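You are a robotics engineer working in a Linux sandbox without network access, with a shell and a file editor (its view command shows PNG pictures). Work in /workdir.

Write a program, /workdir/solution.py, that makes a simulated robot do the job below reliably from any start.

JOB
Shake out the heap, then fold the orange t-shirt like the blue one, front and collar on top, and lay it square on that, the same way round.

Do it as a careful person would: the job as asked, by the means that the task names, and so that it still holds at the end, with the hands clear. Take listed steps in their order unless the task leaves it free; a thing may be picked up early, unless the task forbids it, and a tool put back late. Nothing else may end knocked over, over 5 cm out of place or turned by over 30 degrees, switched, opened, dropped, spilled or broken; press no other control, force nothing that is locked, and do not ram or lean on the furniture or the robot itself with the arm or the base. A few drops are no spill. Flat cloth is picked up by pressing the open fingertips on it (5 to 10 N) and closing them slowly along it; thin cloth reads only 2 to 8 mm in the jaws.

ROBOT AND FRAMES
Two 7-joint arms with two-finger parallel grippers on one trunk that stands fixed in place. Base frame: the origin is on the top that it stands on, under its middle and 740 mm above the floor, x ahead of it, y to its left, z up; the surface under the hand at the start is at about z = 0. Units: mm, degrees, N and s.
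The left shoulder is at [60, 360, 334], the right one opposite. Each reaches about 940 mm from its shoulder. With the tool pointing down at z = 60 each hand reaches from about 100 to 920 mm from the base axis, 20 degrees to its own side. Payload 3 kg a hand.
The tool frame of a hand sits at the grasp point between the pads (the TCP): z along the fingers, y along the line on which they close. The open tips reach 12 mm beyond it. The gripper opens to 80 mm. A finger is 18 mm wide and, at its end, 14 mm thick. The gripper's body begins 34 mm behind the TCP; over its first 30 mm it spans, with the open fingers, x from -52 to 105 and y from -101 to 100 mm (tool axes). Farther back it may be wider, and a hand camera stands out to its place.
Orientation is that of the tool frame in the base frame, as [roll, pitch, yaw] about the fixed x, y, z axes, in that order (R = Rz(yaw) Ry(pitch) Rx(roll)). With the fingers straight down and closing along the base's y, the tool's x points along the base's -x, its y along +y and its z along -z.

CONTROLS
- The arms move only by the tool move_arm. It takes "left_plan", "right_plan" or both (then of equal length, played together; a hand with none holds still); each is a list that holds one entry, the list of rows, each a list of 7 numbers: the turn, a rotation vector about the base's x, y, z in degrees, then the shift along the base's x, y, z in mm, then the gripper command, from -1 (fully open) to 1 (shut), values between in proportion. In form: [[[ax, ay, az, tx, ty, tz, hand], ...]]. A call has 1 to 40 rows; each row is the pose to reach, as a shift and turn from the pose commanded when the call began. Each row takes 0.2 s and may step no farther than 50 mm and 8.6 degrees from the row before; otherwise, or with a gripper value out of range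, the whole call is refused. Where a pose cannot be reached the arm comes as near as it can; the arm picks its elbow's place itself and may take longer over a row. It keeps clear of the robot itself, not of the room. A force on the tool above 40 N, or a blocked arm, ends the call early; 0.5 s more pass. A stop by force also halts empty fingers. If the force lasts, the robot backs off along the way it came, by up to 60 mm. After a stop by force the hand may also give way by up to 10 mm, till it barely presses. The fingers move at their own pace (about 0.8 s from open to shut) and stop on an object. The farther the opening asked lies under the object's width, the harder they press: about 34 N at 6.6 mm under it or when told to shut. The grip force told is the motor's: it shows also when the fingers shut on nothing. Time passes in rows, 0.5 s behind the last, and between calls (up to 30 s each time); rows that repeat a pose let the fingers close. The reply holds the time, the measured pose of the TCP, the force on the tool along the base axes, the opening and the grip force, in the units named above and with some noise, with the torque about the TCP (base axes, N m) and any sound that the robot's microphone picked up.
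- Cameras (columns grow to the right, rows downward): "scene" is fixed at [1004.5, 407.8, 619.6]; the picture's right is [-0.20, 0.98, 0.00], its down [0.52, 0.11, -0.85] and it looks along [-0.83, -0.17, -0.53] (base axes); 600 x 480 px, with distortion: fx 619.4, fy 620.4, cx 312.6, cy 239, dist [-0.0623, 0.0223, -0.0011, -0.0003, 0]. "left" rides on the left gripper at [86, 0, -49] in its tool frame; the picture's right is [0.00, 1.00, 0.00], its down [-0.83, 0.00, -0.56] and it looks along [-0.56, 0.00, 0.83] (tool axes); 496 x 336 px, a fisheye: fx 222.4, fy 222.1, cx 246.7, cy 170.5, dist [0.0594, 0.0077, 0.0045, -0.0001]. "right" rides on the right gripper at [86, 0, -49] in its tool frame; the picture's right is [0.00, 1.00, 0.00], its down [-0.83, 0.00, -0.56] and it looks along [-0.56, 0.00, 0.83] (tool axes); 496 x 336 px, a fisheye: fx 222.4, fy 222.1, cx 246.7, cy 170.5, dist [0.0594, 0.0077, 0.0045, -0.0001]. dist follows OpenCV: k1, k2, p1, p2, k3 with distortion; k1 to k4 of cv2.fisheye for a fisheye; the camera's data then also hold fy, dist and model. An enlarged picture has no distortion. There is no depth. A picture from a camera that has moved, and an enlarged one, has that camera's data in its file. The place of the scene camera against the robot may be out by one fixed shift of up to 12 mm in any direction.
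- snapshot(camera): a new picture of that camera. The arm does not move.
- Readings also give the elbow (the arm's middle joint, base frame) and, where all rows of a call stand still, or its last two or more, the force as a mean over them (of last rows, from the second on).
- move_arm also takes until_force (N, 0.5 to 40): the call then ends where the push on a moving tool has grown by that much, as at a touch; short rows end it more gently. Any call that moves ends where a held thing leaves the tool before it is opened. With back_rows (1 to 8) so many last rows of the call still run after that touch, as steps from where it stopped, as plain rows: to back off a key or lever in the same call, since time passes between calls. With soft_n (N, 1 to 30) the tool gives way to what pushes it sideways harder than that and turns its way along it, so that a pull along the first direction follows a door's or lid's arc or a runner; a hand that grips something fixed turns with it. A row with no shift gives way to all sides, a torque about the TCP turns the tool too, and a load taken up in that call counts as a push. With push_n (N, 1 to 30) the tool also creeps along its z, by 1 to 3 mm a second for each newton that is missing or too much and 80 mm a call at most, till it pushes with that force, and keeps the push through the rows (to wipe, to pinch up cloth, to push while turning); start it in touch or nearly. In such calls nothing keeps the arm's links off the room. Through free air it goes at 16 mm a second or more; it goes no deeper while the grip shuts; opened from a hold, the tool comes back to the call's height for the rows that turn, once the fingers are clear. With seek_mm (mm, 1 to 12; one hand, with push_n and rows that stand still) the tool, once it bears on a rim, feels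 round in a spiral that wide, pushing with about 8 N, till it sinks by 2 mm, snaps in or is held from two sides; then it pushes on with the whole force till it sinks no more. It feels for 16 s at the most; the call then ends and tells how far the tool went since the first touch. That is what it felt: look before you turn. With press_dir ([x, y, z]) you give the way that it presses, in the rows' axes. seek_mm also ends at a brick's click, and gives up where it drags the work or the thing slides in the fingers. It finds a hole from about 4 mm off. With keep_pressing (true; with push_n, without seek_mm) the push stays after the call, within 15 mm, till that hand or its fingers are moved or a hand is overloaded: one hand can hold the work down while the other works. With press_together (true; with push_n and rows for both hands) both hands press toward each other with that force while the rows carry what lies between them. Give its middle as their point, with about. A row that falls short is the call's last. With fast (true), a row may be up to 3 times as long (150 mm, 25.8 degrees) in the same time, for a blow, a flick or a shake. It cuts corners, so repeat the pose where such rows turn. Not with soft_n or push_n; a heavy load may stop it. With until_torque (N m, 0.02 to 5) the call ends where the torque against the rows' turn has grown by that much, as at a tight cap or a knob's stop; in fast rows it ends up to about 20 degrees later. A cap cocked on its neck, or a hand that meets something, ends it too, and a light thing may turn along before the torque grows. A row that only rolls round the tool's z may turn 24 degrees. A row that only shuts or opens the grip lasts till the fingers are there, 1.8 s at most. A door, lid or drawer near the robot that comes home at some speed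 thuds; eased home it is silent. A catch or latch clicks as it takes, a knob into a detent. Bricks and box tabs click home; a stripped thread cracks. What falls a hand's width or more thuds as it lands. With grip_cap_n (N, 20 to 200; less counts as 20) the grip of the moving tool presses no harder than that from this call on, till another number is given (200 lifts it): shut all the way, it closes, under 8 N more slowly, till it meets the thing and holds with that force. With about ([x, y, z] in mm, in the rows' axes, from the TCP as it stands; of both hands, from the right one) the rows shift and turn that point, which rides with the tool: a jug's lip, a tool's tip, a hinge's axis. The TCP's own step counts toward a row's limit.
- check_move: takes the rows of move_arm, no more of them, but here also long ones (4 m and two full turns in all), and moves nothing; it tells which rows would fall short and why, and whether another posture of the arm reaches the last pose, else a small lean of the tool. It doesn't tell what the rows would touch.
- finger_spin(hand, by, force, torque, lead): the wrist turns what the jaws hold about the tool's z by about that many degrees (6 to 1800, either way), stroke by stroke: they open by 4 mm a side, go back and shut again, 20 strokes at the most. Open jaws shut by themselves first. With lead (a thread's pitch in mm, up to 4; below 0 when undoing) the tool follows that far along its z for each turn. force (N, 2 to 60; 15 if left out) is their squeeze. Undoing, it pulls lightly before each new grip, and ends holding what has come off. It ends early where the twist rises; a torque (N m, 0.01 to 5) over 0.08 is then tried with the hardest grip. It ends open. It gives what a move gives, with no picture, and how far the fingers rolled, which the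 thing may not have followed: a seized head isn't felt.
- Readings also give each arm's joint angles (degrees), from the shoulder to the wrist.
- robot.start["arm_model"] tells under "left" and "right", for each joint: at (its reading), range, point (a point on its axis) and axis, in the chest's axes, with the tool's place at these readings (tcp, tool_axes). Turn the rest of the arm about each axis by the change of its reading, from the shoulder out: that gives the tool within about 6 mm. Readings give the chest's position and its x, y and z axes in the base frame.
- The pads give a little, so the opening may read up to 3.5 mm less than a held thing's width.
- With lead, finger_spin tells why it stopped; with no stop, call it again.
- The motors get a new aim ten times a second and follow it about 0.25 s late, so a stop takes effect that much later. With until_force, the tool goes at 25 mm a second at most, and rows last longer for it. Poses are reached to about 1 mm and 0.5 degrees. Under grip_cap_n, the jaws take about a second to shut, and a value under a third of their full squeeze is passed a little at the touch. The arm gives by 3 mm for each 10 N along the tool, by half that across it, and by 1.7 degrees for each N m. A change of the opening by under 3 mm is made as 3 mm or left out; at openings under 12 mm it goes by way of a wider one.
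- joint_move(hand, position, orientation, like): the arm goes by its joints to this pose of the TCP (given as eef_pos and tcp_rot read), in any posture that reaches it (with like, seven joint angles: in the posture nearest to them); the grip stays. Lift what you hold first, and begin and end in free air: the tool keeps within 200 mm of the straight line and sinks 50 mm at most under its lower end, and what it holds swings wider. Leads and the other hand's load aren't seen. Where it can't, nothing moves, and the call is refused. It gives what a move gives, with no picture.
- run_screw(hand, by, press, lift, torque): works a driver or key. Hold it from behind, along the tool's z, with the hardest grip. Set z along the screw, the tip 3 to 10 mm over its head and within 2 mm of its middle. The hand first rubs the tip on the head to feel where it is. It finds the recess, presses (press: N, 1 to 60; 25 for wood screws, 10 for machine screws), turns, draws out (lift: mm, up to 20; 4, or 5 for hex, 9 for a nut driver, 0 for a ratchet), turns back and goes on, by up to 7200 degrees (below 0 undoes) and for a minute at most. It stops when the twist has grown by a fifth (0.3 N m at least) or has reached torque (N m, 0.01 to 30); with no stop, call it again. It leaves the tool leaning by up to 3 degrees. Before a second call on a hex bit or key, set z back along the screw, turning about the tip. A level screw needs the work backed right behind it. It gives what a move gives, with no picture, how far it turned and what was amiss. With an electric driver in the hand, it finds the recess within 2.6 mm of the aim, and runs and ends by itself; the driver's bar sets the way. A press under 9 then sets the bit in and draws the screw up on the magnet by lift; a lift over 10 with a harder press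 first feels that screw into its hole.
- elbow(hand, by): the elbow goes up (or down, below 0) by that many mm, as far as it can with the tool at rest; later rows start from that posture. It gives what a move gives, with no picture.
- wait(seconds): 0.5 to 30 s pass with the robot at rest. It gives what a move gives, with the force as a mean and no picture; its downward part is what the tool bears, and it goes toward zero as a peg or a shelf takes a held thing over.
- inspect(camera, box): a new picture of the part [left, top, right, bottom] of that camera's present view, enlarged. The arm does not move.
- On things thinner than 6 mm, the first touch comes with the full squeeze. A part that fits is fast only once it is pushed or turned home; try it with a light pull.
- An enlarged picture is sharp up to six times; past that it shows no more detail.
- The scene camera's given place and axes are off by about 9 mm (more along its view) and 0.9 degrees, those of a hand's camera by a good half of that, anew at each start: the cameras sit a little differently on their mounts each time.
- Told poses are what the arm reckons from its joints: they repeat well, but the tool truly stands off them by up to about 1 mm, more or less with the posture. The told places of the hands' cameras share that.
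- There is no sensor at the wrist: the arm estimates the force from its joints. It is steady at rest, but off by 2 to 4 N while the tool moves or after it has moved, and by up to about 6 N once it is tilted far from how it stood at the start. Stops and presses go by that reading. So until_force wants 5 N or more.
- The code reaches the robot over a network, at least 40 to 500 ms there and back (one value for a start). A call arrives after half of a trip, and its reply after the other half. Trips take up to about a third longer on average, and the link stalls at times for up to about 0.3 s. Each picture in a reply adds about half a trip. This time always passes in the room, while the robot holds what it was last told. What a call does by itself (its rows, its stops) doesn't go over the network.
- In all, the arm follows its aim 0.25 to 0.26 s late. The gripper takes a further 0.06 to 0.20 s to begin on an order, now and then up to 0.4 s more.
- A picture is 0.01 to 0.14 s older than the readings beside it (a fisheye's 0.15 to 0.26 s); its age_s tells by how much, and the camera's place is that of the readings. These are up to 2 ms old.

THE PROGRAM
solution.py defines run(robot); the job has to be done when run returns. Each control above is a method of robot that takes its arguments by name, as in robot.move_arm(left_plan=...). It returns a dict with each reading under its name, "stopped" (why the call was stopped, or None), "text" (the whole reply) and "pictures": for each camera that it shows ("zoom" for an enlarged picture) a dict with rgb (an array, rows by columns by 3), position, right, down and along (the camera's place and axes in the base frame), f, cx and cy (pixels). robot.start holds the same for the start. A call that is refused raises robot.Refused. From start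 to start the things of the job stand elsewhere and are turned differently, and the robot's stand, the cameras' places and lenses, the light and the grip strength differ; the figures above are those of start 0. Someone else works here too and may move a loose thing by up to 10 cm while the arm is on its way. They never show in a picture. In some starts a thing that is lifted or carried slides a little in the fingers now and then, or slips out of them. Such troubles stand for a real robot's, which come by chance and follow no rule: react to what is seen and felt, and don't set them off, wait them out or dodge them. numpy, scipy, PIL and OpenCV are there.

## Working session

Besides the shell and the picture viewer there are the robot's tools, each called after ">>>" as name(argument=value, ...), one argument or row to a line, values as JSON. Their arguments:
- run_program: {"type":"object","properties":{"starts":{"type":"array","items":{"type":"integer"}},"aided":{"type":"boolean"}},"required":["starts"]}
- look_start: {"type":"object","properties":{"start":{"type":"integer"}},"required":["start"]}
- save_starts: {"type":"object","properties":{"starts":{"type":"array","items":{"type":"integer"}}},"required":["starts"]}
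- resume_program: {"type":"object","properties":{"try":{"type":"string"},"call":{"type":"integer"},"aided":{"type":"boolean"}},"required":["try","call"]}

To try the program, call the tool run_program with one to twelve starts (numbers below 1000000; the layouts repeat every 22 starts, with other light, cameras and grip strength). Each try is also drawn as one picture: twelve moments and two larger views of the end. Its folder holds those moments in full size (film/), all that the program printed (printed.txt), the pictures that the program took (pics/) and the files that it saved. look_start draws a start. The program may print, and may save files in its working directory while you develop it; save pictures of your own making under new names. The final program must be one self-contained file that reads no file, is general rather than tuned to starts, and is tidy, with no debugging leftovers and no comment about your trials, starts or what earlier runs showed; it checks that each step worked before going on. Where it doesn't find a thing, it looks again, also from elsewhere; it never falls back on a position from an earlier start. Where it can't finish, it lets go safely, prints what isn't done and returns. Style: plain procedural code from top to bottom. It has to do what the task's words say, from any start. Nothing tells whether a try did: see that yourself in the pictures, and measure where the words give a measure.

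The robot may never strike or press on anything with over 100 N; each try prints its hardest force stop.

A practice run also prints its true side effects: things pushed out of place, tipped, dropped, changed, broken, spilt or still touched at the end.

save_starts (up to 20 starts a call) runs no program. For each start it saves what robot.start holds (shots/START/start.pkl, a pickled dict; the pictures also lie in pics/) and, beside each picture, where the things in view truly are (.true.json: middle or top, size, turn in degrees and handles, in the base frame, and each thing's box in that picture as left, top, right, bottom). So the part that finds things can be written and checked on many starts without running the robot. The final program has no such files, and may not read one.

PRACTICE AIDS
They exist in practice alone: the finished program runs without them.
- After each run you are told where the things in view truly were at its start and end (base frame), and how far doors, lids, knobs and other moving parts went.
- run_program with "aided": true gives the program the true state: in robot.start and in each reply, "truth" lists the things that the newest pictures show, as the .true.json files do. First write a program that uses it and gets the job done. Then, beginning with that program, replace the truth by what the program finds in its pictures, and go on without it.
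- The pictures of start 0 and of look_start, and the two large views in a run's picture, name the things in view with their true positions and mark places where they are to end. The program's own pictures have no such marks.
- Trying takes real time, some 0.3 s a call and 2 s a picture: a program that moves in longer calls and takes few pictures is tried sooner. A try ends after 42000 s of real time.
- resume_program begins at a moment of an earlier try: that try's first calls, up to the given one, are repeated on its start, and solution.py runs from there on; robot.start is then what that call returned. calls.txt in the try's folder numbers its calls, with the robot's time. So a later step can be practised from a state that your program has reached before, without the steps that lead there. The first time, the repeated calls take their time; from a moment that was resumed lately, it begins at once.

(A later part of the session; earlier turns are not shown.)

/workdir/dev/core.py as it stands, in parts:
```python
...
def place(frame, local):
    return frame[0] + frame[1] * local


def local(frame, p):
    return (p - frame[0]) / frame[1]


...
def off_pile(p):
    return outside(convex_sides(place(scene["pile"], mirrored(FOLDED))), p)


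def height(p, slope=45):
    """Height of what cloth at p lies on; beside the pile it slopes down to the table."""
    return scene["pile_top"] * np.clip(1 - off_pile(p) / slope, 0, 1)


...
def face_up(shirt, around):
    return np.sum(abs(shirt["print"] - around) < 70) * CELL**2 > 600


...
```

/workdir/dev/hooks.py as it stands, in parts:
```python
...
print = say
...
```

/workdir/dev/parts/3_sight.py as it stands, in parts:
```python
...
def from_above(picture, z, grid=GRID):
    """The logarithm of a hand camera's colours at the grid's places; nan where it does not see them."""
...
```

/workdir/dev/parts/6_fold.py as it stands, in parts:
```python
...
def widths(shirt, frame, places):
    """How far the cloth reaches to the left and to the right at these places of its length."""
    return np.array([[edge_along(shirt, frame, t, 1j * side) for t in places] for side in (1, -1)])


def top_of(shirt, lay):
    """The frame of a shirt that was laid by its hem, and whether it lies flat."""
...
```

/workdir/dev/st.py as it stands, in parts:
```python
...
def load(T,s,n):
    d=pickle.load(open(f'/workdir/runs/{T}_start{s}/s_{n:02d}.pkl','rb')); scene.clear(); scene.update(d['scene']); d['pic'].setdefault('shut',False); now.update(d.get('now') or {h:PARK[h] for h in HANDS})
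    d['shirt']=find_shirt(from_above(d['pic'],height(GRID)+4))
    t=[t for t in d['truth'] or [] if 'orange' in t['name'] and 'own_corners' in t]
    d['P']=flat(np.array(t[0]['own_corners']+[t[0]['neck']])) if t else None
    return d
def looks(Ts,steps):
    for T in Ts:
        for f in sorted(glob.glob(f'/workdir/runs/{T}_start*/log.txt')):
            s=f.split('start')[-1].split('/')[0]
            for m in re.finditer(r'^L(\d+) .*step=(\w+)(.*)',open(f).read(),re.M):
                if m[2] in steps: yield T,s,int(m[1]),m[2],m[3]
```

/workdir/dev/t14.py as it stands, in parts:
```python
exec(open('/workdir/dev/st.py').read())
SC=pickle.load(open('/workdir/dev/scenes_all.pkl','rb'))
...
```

```bash
cd /workdir && cat brief.sh && ./brief.sh 052; grep -H -E "^   (folded|mid)" runs/052_*/log.txt | sed 's/runs.052_start//; s/.log.txt//' | cut -c1-150 | sed 's/\[\[\[.*//'
```

```text
#!/bin/bash
cd /workdir; date
for d in runs/$1_*; do s=${d##*start}; echo "== $s (L$((s%22))): $(grep -o 'step=[a-zX]*' $d/log.txt | cut -c6- | tr '\n' ' ') $(grep ^end $d/log.txt)"; grep -E 'broken|Error|Not done|lies folded|letting|  folded|widths' $d/log.txt | cut -c1-150 | uniq -c | sed 's/^ *1 //' | head -${2:-8}; done
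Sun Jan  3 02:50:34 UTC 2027
== 1144 (L0): start line held held tips hem sleeve line held held held line held held held line held held  end t=461 c=213 real=3497
   widths [[146, 163, 165, 149, 143, 142, 144, 145, 145, 146, 143], [145, 158, 162, 150, 143, 144, 145, 143, 146, 145, 148]] [[[-368, -143, 17], [-364
   widths [[64, 70, 62, 54, 60, 70, 81, 98, 115, 89, 0], [52, 51, 64, 70, 76, 74, 77, 78, 81, 82, 0]] [[[-353, -33, 5], [-305, 114, 13], [-110, 48, 62
== 1145 (L1): start line held held tips hem sleeve folded carried  end t=247 c=132 real=1874
   widths [[197, 196, 182, 138, 138, 140, 141, 141, 144, 144, 146], [132, 187, 184, 179, 143, 143, 141, 143, 143, 143, 143]] [[[-377, -122, 18], [-371
   widths [[75, 78, 75, 72, 69, 80, 102, 121, 133, 130, 47], [88, 91, 83, 88, 88, 88, 88, 86, 86, 83, 83]] [[[-373, -41, 5], [-323, 143, 2], [-72, -25
   folded NO size (188,215) fill 0.85 jut [4, 22, 4, 5] at (206,-504)@17 535
   folded NO size (187,173) fill 0.79 jut [7, 4, 11, 25] at (10,-4)@-9 25
== 1146 (L2): start line held held tips hem sleeve folded carried  end t=266 c=135 real=1825
   widths [[178, 219, 204, 192, 145, 145, 148, 147, 146, 144, 145], [165, 183, 170, 154, 147, 146, 146, 147, 145, 147, 145]] [[[-378, -147, 11], [-384
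   widths [[74, 79, 79, 79, 79, 78, 78, 75, 72, 68, 66], [81, 78, 76, 74, 73, 74, 80, 97, 118, 136, 97]] [[[-326, -139, 7], [-376, 17, 7], [-72, -37, 
   folded NO size (176,162) fill 0.92 jut [2, 5, 3, 1] at (357,-436)@47 532
   folded NO size (198,179) fill 0.79 jut [20, 2, 5, 12] at (12,-10)@7 22
== 1147 (L3): start line held tips hem line held held tips hem sleeve line held held tips line held held  end t=470 c=227 real=3268
   widths [[128, 152, 165, 138, 141, 142, 142, 143, 143, 144, 0], [160, 170, 174, 141, 143, 145, 146, 143, 143, 145, 0]] [[[-328, -146, 12], [-311, 13
   widths [[93, 97, 90, 95, 98, 102, 105, 108, 118, 0, 0], [65, 59, 51, 56, 68, 82, 131, 121, 95, 0, 0]] [[[-236, -124, 13], [-312, 103, 38], [-115, 1
step broken off: the left hand holds no cloth
== 1148 (L4): start line held held tips hem sleeve folded  end t=275 c=130 real=1928
   widths [[171, 220, 209, 191, 144, 148, 145, 146, 145, 146, 143], [157, 219, 212, 196, 149, 148, 147, 148, 144, 145, 143]] [[[-378, -144, 17], [-382
   widths [[79, 83, 79, 78, 77, 73, 72, 81, 107, 121, 90], [75, 76, 75, 73, 74, 75, 76, 75, 76, 75, 76]] [[[-374, -33, 3], [-334, 122, 13], [-92, -16,
   folded NO size (182,204) fill 0.86 jut [7, 13, 4, 3] at (-5,19)@-0 19
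== 1149 (L5): start line held held tips hem sleeve line held held held held tips hem sleeve line held held held  end t=560 c=237 real=3595
   widths [[174, 169, 154, 130, 135, 140, 143, 145, 145, 146, 146], [123, 175, 170, 147, 145, 144, 144, 144, 144, 146, 151]] [[[-366, -149, 5], [-373,
   widths [[96, 84, 78, 79, 77, 75, 87, 103, 115, 120, 53], [52, 50, 62, 65, 62, 62, 77, 104, 126, 104, 66]] [[[-293, -131, 4], [-330, 117, 13], [-53,
   widths [[154, 171, 174, 177, 143, 143, 144, 144, 145, 143, 141], [151, 176, 163, 142, 142, 144, 143, 143, 145, 146, 148]] [[[-368, -144, 3], [-374,
   widths [[70, 63, 63, 61, 64, 70, 83, 101, 117, 107, 55], [63, 55, 62, 64, 66, 65, 85, 110, 132, 114, 55]] [[[-301, -132, 2], [-317, 120, 9], [-113,
== 1151 (L7): start line held held tips tipsX hem sleeve folded  end t=263 c=142 real=1908
step broken off: the left hand holds no cloth
   widths [[205, 196, 181, 137, 140, 138, 141, 144, 144, 145, 0], [163, 200, 180, 142, 141, 141, 143, 140, 142, 141, 0]] [[[-348, -145, 13], [-331, 12
   widths [[80, 83, 71, 59, 62, 78, 103, 124, 99, 55, 0], [78, 75, 77, 72, 71, 71, 78, 75, 79, 79, 0]] [[[-358, -22, 3], [-275, 105, 15], [-48, 6, 57]
   folded NO size (186,148) fill 0.89 jut [9, 4, 3, 6] at (21,5)@-5 30
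== 1152 (L8): start line held held tips hem sleeve foldedX folded  end t=305 c=132 real=1994
   widths [[165, 178, 169, 155, 146, 147, 143, 144, 143, 144, 142], [137, 183, 185, 186, 150, 147, 146, 142, 144, 145, 69]] [[[-336, -148, 16], [-358,
   widths [[89, 90, 89, 85, 83, 89, 103, 117, 130, 134, 12], [77, 81, 80, 79, 75, 74, 81, 100, 139, 114, 19]] [[[-288, -124, 14], [-319, 126, 19], [-5
step broken off: the right hand holds no cloth
   widths [[92, 90, 91, 87, 86, 89, 108, 119, 130, 131, 19], [79, 81, 77, 76, 78, 77, 83, 102, 136, 113, 15]] [[[-289, -125, 14], [-320, 126, 19], [-5
   folded OK size (184,191) fill 0.85 jut [10, 12, 8, 4] at (-14,-0)@0 15
The orange t-shirt lies folded on the blue one.
== 1153 (L9): start line held held tips hem sleeve folded  end t=256 c=125 real=1963
   widths [[151, 159, 143, 139, 140, 141, 144, 143, 136, 0, 0], [210, 211, 194, 148, 144, 143, 141, 140, 140, 0, 0]] [[[-279, -147, 14], [-280, 134, 2
   widths [[102, 91, 76, 75, 106, 124, 139, 84, 0, 0, 0], [77, 71, 64, 71, 73, 72, 99, 92, 0, 0, 0]] [[[-218, -86, 32], [-227, 133, 24], [-110, 86, 47
   folded NO size (201,199) fill 0.83 jut [7, 3, 2, 24] at (1,-6)@1 8
== 1156 (L12): start line held held tips hem sleeve folded  end t=283 c=125 real=2171
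   widths [[147, 167, 174, 149, 144, 141, 141, 141, 141, 141, 136], [125, 143, 148, 140, 141, 143, 143, 141, 141, 141, 146]] [[[-360, -143, 23], [-370
   widths [[81, 84, 89, 84, 86, 91, 91, 94, 94, 94, 91], [63, 68, 60, 63, 63, 68, 85, 105, 131, 113, 75]] [[[-306, -134, 16], [-368, 62, 4], [-103, -2
   folded NO size (185,193) fill 0.81 jut [21, 12, 3, 7] at (14,-0)@-2 17
== 1158 (L14): start line held held tips hem sleeve folded  end t=223 c=116 real=1476
   widths [[172, 203, 187, 163, 140, 141, 140, 138, 137, 136, 132], [162, 157, 149, 135, 137, 140, 137, 135, 134, 143, 134]] [[[-332, -142, 18], [-364
   widths [[72, 76, 70, 66, 70, 71, 70, 71, 67, 61, 0], [84, 60, 69, 68, 92, 113, 134, 153, 132, 78, 0]] [[[-281, -135, 16], [-353, 30, 4], [-87, -28,
   folded NO size (194,177) fill 0.78 jut [22, 3, 5, 6] at (-9,2)@4 15
== 1161 (L17): start line held held tips hem sleeve folded carried  end t=256 c=134 real=1765
   widths [[154, 219, 203, 190, 143, 144, 144, 145, 143, 144, 145], [113, 155, 168, 179, 147, 144, 146, 144, 144, 144, 146]] [[[-389, -147, 5], [-384,
   widths [[76, 77, 78, 75, 73, 71, 72, 87, 113, 127, 97], [84, 83, 79, 81, 80, 80, 85, 98, 111, 130, 137]] [[[-355, -142, 5], [-332, 128, 10], [-81, 
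   folded NO size (192,212) fill 0.86 jut [5, 12, 8, 7] at (297,-367)@55 481
   folded NO size (201,170) fill 0.78 jut [14, 16, 18, 8] at (17,-4)@-8 29
1145:   mid t=200 c=105 ([[64, 61, 59, 58], [103, 100, 97, 91]], [95, 98]) 
1145:   mid t=208 c=110 ([[79, 79, 80, 76], [87, 85, 79, 75]], [92, 88]) 
1145:   folded NO size (188,215) fill 0.85 jut [4, 22, 4, 5] at (206,-504)@17 535
1145:   folded NO size (187,173) fill 0.79 jut [7, 4, 11, 25] at (10,-4)@-9 25
1146:   mid t=216 c=107 ([[74, 74, 72, 69], [69, 59, 59, 54]], [74, 59]) 
1146:   mid t=223 c=112 ([[69, 69, 67, 64], [79, 74, 69, 64]], [89, 77]) 
1146:   folded NO size (176,162) fill 0.92 jut [2, 5, 3, 1] at (357,-436)@47 532
1146:   folded NO size (198,179) fill 0.79 jut [20, 2, 5, 12] at (12,-10)@7 22
1148:   mid t=243 c=112 ([[64, 0, 0, 0], [94, 0, 0, 0]], [0, 62]) 
1148:   mid t=252 c=117 ([[104, 86, 66, 0], [91, 90, 92, 0]], [41, 158]) 
1148:   mid t=260 c=122 ([[93, 59, 0, 0], [84, 84, 0, 0]], [6, 89]) 
1148:   folded NO size (182,204) fill 0.86 jut [7, 13, 4, 3] at (-5,19)@-0 19
1151:   mid t=245 c=129 ([[64, 59, 51, 1], [58, 56, 56, 53]], [28, 63]) 
1151:   mid t=252 c=134 ([[67, 63, 58, 52], [64, 59, 59, 56]], [57, 108]) 
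1151:   folded NO size (186,148) fill 0.89 jut [9, 4, 3, 6] at (21,5)@-5 30
1152:   mid t=288 c=124 ([[71, 0, 0, 0], [90, 0, 0, 0]], [0, 142]) 
1152:   folded OK size (184,191) fill 0.85 jut [10, 12, 8, 4] at (-14,-0)@0 15
1153:   mid t=224 c=107 ([[80, 76, 81, 0], [64, 64, 61, 0]], [82, 49]) 
1153:   mid t=232 c=112 ([[77, 76, 72, 71], [75, 70, 66, 63]], [132, 80]) 
1153:   mid t=241 c=117 ([[71, 68, 64, 0], [72, 70, 65, 0]], [79, 44]) 
1153:   folded NO size (201,199) fill 0.83 jut [7, 3, 2, 24] at (1,-6)@1 8
1156:   mid t=247 c=107 ([[76, 77, 5, 0], [58, 56, 48, 0]], [33, 17]) 
1156:   mid t=256 c=112 ([[76, 77, 76, 76], [62, 59, 57, 51]], [67, 52]) 
1156:   mid t=266 c=117 ([[67, 67, 70, 70], [75, 69, 63, 57]], [102, 86]) 
1156:   folded NO size (185,193) fill 0.81 jut [21, 12, 3, 7] at (14,-0)@-2 17
1158:   mid t=210 c=108 ([[82, 90, 91, 95], [79, 71, 63, 53]], [75, 61]) 
1158:   folded NO size (194,177) fill 0.78 jut [22, 3, 5, 6] at (-9,2)@4 15
1161:   mid t=210 c=107 ([[67, 64, 62, 57], [107, 104, 104, 69]], [77, 69]) 
1161:   mid t=218 c=112 ([[87, 84, 82, 79], [87, 84, 79, 69]], [84, 82]) 
1161:   folded NO size (192,212) fill 0.86 jut [5, 12, 8, 7] at (297,-367)@55 481
1161:   folded NO size (201,170) fill 0.78 jut [14, 16, 18, 8] at (17,-4)@-8 29
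```

```bash
cd /workdir && python3 fold.py 052 1145,1146,1148,1151,1152 250
```

```text
(no output)
```

View /tmp/m.png

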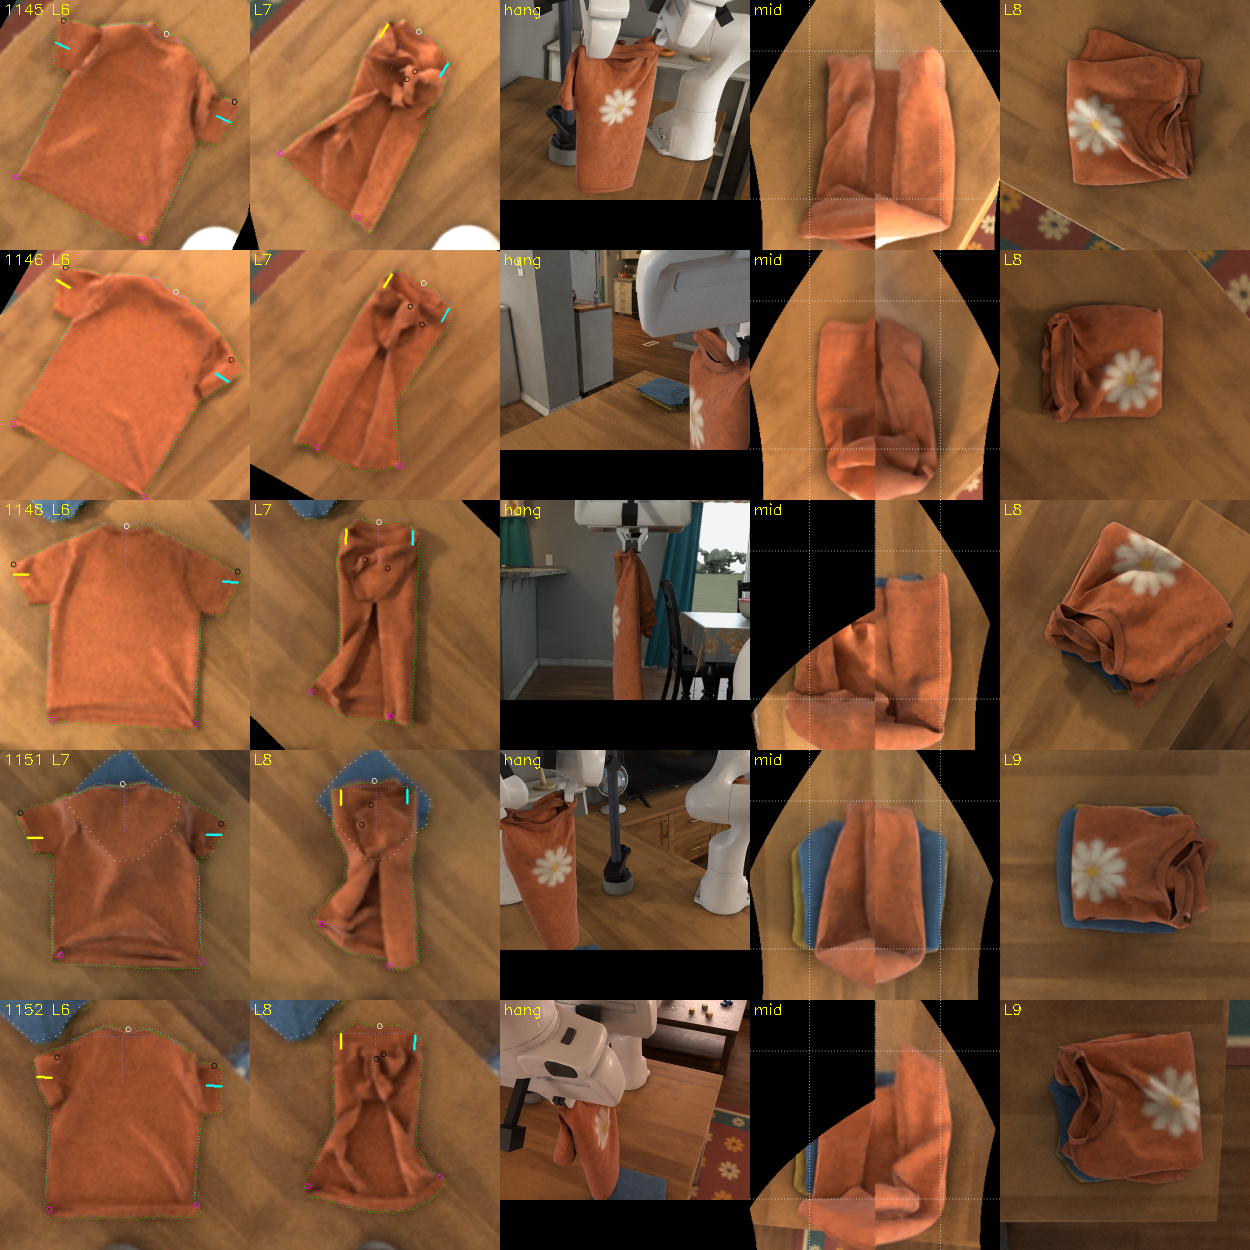

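```bash
cd /workdir && python3 fold.py 052 1153,1156,1158,1161 250; for s in 1145 1146 1148 1151 1152 1153 1156 1158 1161; do echo "== $s"; grep -E "^   (pinch|hang|release)" runs/052_start$s/log.txt | tail -8 | grep -E "pinch.*l\[.*r\[|hang|release" | tail -4 | cut -c1-175; done
```

```text
== 1145
   release t=170 c=85 r[418, -225, 30, 155, 0, 0] op 2.4
   pinch t=191 c=96 l[494, -190, 16, -123, 5, 8] op 4.3 r[419, -306, 16, 57, 0, 0] op 3.4 [z17.5 F1 [z16.5 F1 [z17.5 F6 [z17.7 F4
   hang [[[43, 12, 44], [9, -32, 50], [16, 27, 309], [-9, 109, 274], [-18, -12, 366], [11, 0, 236]]]
   release t=242 c=126 r[224, -588, 70, 57, 10, -3] op 5.8
== 1146
   release t=184 c=87 r[514, -117, 30, 149, 0, 0] op 4.0
   pinch t=205 c=98 l[593, -80, 17, -121, 5, 9] op 3.3 r[526, -190, 16, 59, -5, -9] op 3.1 [z18.3 F4 [z18.6 F4 [z17.6 F4 [z17.9 F4
   hang [[[51, -10, 65], [12, -12, 33], [22, -8, 274], [26, 75, 297], [-18, -3, 379], [7, -4, 238]]]
   release t=260 c=129 r[342, -521, 65, 43, 0, 0] op 7.0
== 1148
   release t=181 c=81 l[418, -65, 30, -2, 0, 0] op 2.3
   release t=199 c=88 r[420, 2, 30, 178, 0, 0] op 3.5
   pinch t=234 c=103 l[464, 33, 16, -91, 0, 10] op 4.1 r[461, -95, 16, 89, 0, -10] op 1.7 [z17.5 F4 [z17.7 F3 [z18.1 F3 [z17.7 F4 [z17.8 F4 [z17.8 F7
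   hang [[[34, 13, 78], [4, -14, 86], [49, -24, 349], [48, 24, 303], [-22, -9, 427], [2, -3, 272]]]
== 1151
   release t=196 c=102 l[385, -25, 72, -179, 0, 0] op 2.3
   release t=212 c=109 r[385, 28, 72, 1, 0, 0] op 2.3
   pinch t=237 c=120 l[429, 67, 57, -89, 0, 10] op 3.5 r[431, -61, 57, 91, 0, -10] op 4.1 [z58.1 F3 STOP [z58.0 F4 [z58.0 F2 STOP [z58.8 F4
   hang [[[12, -27, 105], [43, 37, 121], [28, -10, 397], [53, -4, 373], [-22, 0, 432], [5, 3, 295]]]
== 1152
   release t=192 c=80 l[374, 3, 30, -3, 0, 0] op 3.8
   release t=211 c=87 r[375, -7, 30, 177, 0, 0] op 3.0
   pinch t=276 c=115 l[421, 66, 16, -91, 0, 9] op 3.8 r[419, -75, 16, 89, 0, -9] op 2.9 [z17.7 F-4 [z17.5 F2 [z17.5 F2 [z17.5 F2
   hang [[[-1, 0, 82], [55, -17, 94], [46, 5, 356], [29, 96, 301], [-23, -5, 422], [6, -3, 274]]]
== 1153
   release t=170 c=79 l[395, 77, 72, -28, 0, 0] op 4.4
   release t=186 c=86 r[413, 94, 72, 152, 0, 0] op 2.7
   pinch t=215 c=98 l[468, 102, 58, -122, 5, 8] op 4.8 r[395, -13, 60, 58, -5, -8] op 4.1 [z58.9 F0 STOP [z58.2 F1 [z61.2 F1 STOP [z60.9 F3
   hang [[[73, 20, 125], [40, 15, 141], [36, -109, 354], [51, -7, 394], [-28, -7, 415], [12, -1, 309]]]
== 1156
   release t=185 c=79 l[379, 26, 71, -175, 0, 0] op 3.1
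   release t=204 c=86 r[374, 26, 71, 5, 0, 0] op 3.8
   pinch t=236 c=98 l[412, 111, 56, -104, 1, 5] op 3.1 r[379, -20, 56, 76, -2, -9] op 3.8 [z57.0 F3 STOP [z56.9 F6 [z57.5 F4 STOP [z56.7 F7
   hang [[[57, 53, 148], [16, 3, 101], [-1, 17, 365], [33, 75, 394], [-57, -31, 429], [3, 5, 310]]]
== 1158
   release t=157 c=80 l[431, -51, 71, -2, 0, 0] op 2.1
   release t=173 c=87 r[425, -23, 71, 178, 0, 0] op 4.4
   pinch t=201 c=99 l[481, 47, 55, -99, 2, 10] op 2.9 r[461, -84, 58, 81, -2, -10] op 3.4 [z56.4 F3 STOP [z55.9 F4 [z59.4 F4 STOP [z59.0 F5
   hang [[[96, 59, 137], [-4, 6, 92], [-20, -10, 345], [33, 22, 422], [-33, -11, 429], [5, 2, 295]]]
== 1161
   release t=180 c=87 r[584, -24, 30, 26, 0, 0] op 3.4
   pinch t=202 c=98 l[593, 80, 17, -67, -4, 9] op 4.0 r[645, -42, 17, 113, 4, -9] op 2.2 [z17.8 F2 [z17.6 F3 [z17.8 F3 [z17.9 F5
   hang [[[15, 1, 30], [40, -41, 40], [27, 12, 288], [38, 79, 245], [-21, -10, 386], [9, -7, 226]]]
   release t=251 c=128 r[399, -572, 67, 45, 0, 0] op 4.7
```

View /tmp/m.png

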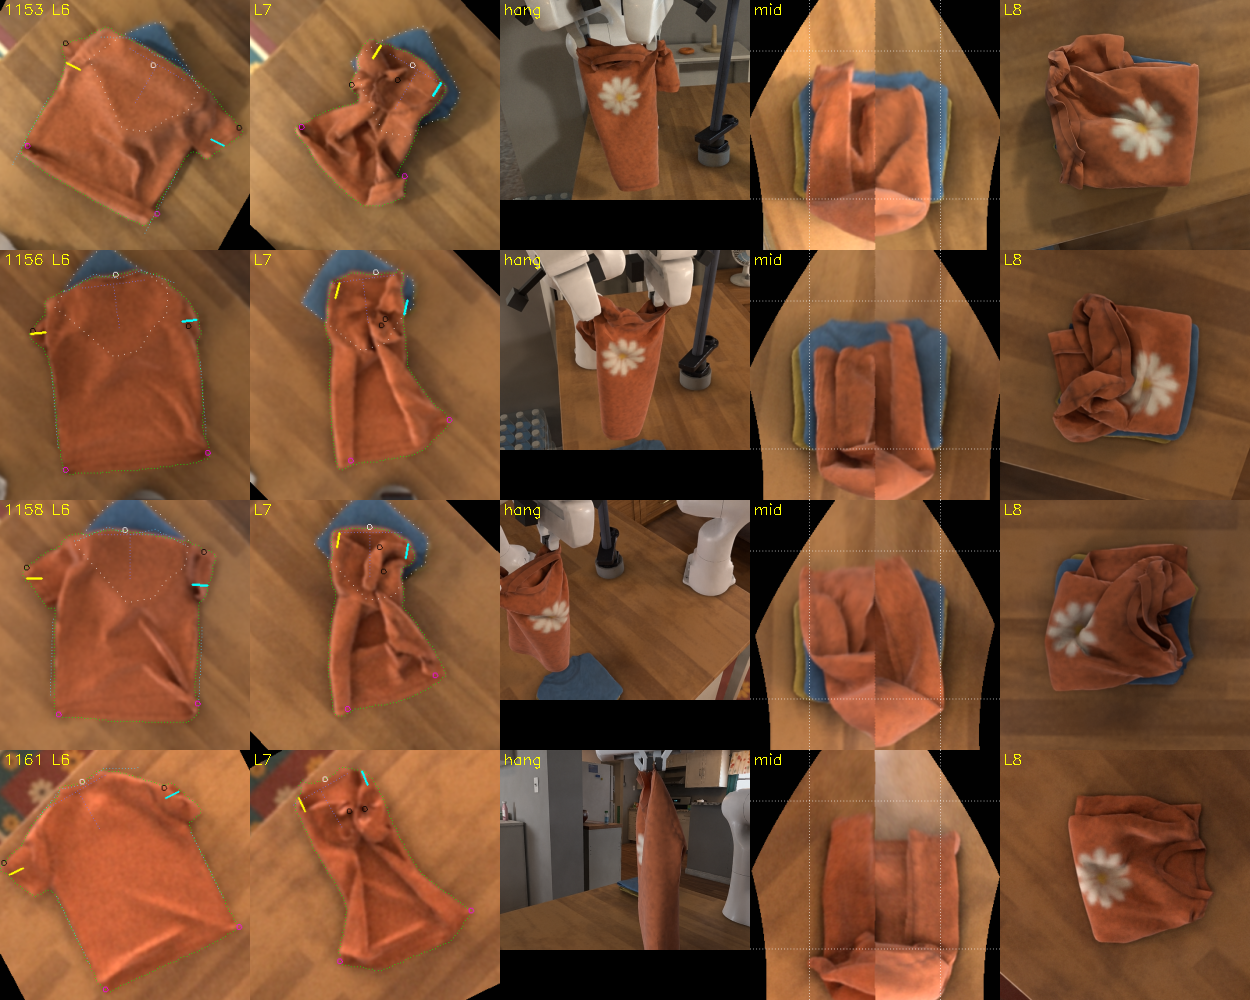

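```bash
cd /workdir
cat > dev/t15.py <<'EOF'
exec(open('/workdir/dev/st.py').read())
from PIL import Image
ims=[]
for T,s,n,st,rest in looks(sys.argv[1].split(','),('hem',)):
    d=load(T,s,n); sh=d['shirt']
    if sh is None or d['P'] is None: continue
    fr,ok=top_of(sh,d['last'])
    q=local(fr,d['P']); r=widths(sh,fr,np.arange(-40,-161,-10)).max(1)
    t=[t for t in d['truth'] if 'orange' in t['name']][0]
    up=face_up(sh,place(fr,-145))
    sl=sorted(q[2:4],key=lambda p:-p.imag)
    print(T,s,n,'L%2d'%(int(s)%22),'ok' if ok else 'NO','up' if up else '  ','pile%4.0f'%off_pile(place(fr,-40)),'top%4.0f'%local(d['last'],fr[0]).real,'neck',np.round(q[4]),int(t['neck'][2]),'sleeves',np.round(sl),r.astype(int))
    g=place(fr,1.6*(np.arange(30,-130,-1)[:,None]+1j*np.arange(160,-160,-1)))
    im=np.clip(np.exp(np.nan_to_num(from_above(d['pic'],height(g)+4,g)))*1.4,0,255).astype('u1')
    for k,p in enumerate(q[2:]): cv2.circle(im,(int(160-p.imag/1.6),int(30-p.real/1.6)),3,(0,0,0) if k<2 else (255,255,255),1)
    ims.append(cv2.putText(im,f'{s}:{n}',(2,12),0,.45,(255,255,0),1))
while len(ims)%5: ims.append(0*ims[0])
Image.fromarray(np.vstack([np.hstack(ims[i:i+5]) for i in range(0,len(ims),5)])).save('/tmp/m.png')
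EOF
python3 dev/t15.py 040,052
```

```text
040 1123 11 L 1 ok    pile 343 top   2 neck (-9+5j) 5 sleeves [-90.+216.j -71.-189.j] [229 204]
040 1124 6 L 2 ok    pile 493 top   9 neck (-10+4j) 8 sleeves [-108.+203.j  -68.-155.j] [217 184]
040 1126 9 L 4 ok up pile  58 top   5 neck (-13-2j) 4 sleeves [ -71.+155.j -113.-199.j] [180 210]
040 1126 14 L 4 ok    pile  67 top  -1 neck (-3+4j) 6 sleeves [-85.+210.j -75.-200.j] [220 212]
040 1129 15 L 7 ok    pile -66 top  13 neck (-16+14j) 48 sleeves [-94.+170.j -75.-174.j] [182 179]
040 1132 5 L10 ok    pile 237 top  10 neck (-11-3j) 5 sleeves [-79.+216.j -68.-157.j] [219 185]
040 1133 17 L11 ok    pile  99 top   7 neck (-6+1j) 6 sleeves [-89.+208.j -66.-160.j] [220 188]
040 1134 6 L12 ok    pile -76 top  20 neck (-14+5j) 44 sleeves [-91.+188.j -79.-189.j] [191 192]
040 1136 8 L14 ok    pile -69 top   8 neck (-3+8j) 47 sleeves [-63.+179.j -99.-168.j] [191 176]
040 1139 6 L17 ok    pile 291 top -18 neck (-11+3j) 2 sleeves [-89.+219.j -90.-193.j] [227 210]
040 1141 9 L19 ok up pile -70 top  24 neck (-8-3j) 43 sleeves [-116.+153.j -102.-158.j] [172 185]
052 1144 6 L 0 ok    pile -80 top  20 neck (-5+2j) 47 sleeves [-100.+169.j -108.-158.j] [172 166]
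052 1145 6 L 1 ok    pile 340 top   3 neck (-0-1j) 2 sleeves [-60.+189.j -65.-174.j] [202 191]
052 1146 6 L 2 ok    pile 342 top   9 neck (-8+1j) 6 sleeves [-75.+206.j -65.-158.j] [219 188]
052 1147 5 L 3 ok up pile -65 top  25 neck (-28+14j) 44 sleeves [-108.+171.j  -58.-159.j] [175 168]
052 1147 10 L 3 ok    pile -72 top  23 neck (-10+8j) 49 sleeves [-106.+163.j -100.-156.j] [165 177]
052 1148 6 L 4 ok    pile 111 top  -2 neck (-4+2j) 5 sleeves [-86.+216.j -84.-214.j] [222 221]
052 1149 6 L 5 ok    pile -72 top  13 neck (-6+4j) 42 sleeves [-58.+148.j -90.-161.j] [176 176]
052 1149 14 L 5 ok    pile -63 top  31 neck (-6+13j) 48 sleeves [-120.+164.j  -98.-150.j] [179 176]
052 1151 7 L 7 ok    pile -75 top  12 neck (-4+1j) 42 sleeves [-57.+198.j -84.-187.j] [205 200]
052 1152 6 L 8 ok    pile 118 top  19 neck (-5+1j) 7 sleeves [-66.+134.j -67.-167.j] [179 187]
052 1153 6 L 9 ok    pile -65 top  26 neck (-30-7j) 42 sleeves [-72.+161.j -60.-210.j] [167 218]
052 1156 6 L12 ok    pile -60 top  22 neck (-5+4j) 48 sleeves [-100.+172.j -115.-127.j] [181 150]
052 1158 6 L14 ok    pile -75 top  13 neck (-5+12j) 43 sleeves [-85.+197.j -41.-142.j] [205 164]
052 1161 6 L17 ok    pile 493 top  17 neck (-6+1j) 2 sleeves [-81.+205.j -86.-134.j] [219 179]
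```

View /tmp/m.png

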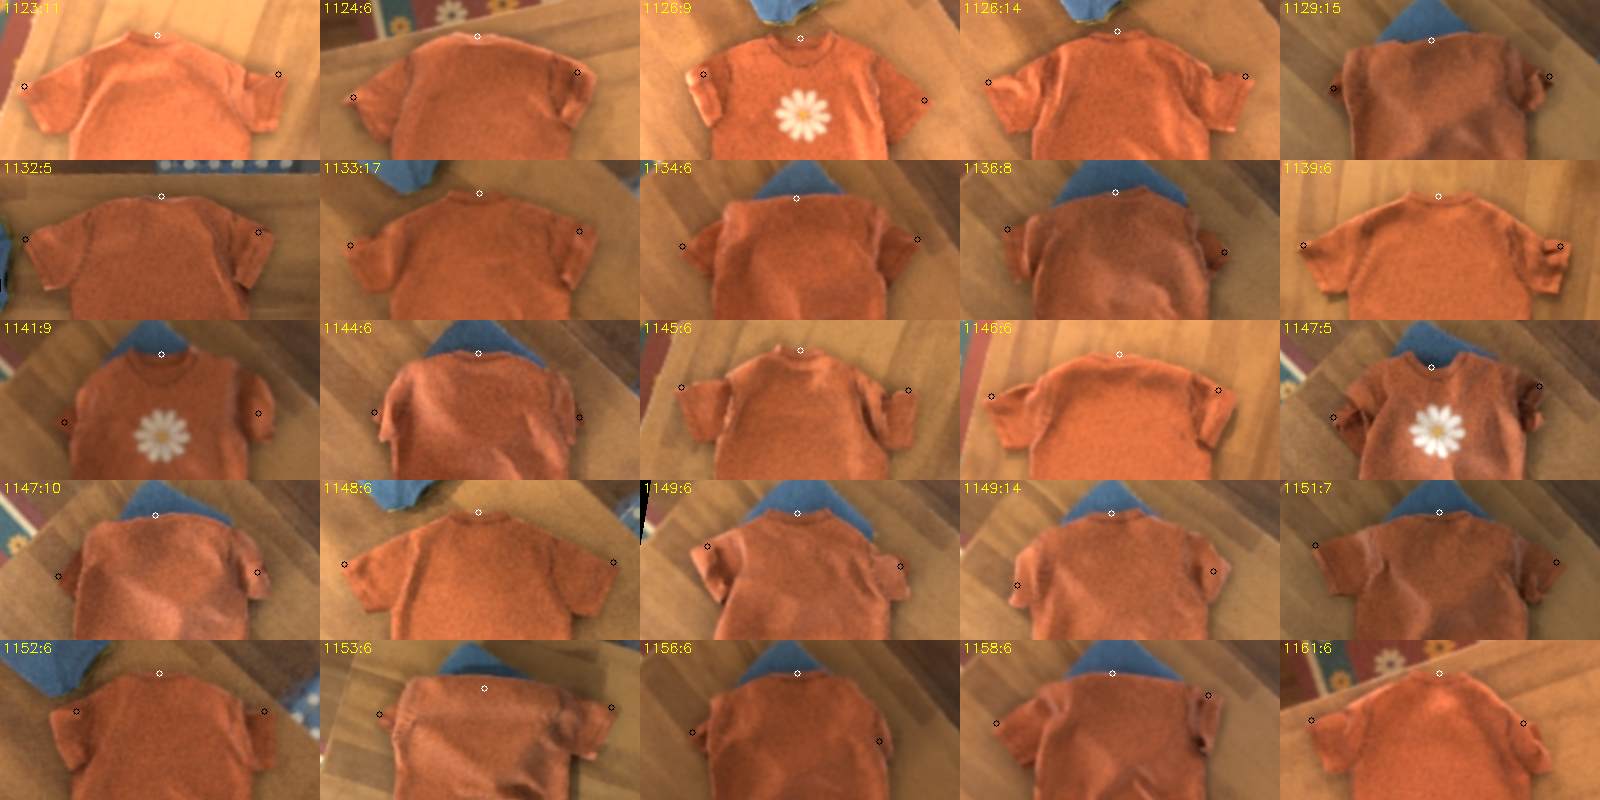

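```bash
cd /workdir; ls dev | tr '\n' ' '
```

```text
base.py c5.py c6.py cal.py cal2.py cheat.py core.py core_v1.py dry.py e1.py e10.py e11.py e12.py e13.py e2.py e3.py e4.py e5.py e6.py e7.py e8.py e9.py ed.py f1.py f2.py flib.py g1.py g2.py g3.py g4.py hooks.py hooks_v1.py kin.py mock.py mock2.py mock3.py once.py parts parts_h parts_s2 parts_s3 parts_s4 parts_v1 parts_v2 pile.py scenes.pkl scenes_all.pkl st.py t1.py t10.py t11.py t13.py t14.py t15.py t2.py t20.py t21.py t22.py t23.py t24.py t25.py t26.py t3.py t30.py t31.py t32.py t33.py t34.py t4.py t40.py t5.py t6.py t7.py t8.py t9.py tab.py tab2.py var.py x1.py x35.py x36.py x37.py x41.py x41r.py x42.py x42r.py x46.py xh.py xlib.py 
```

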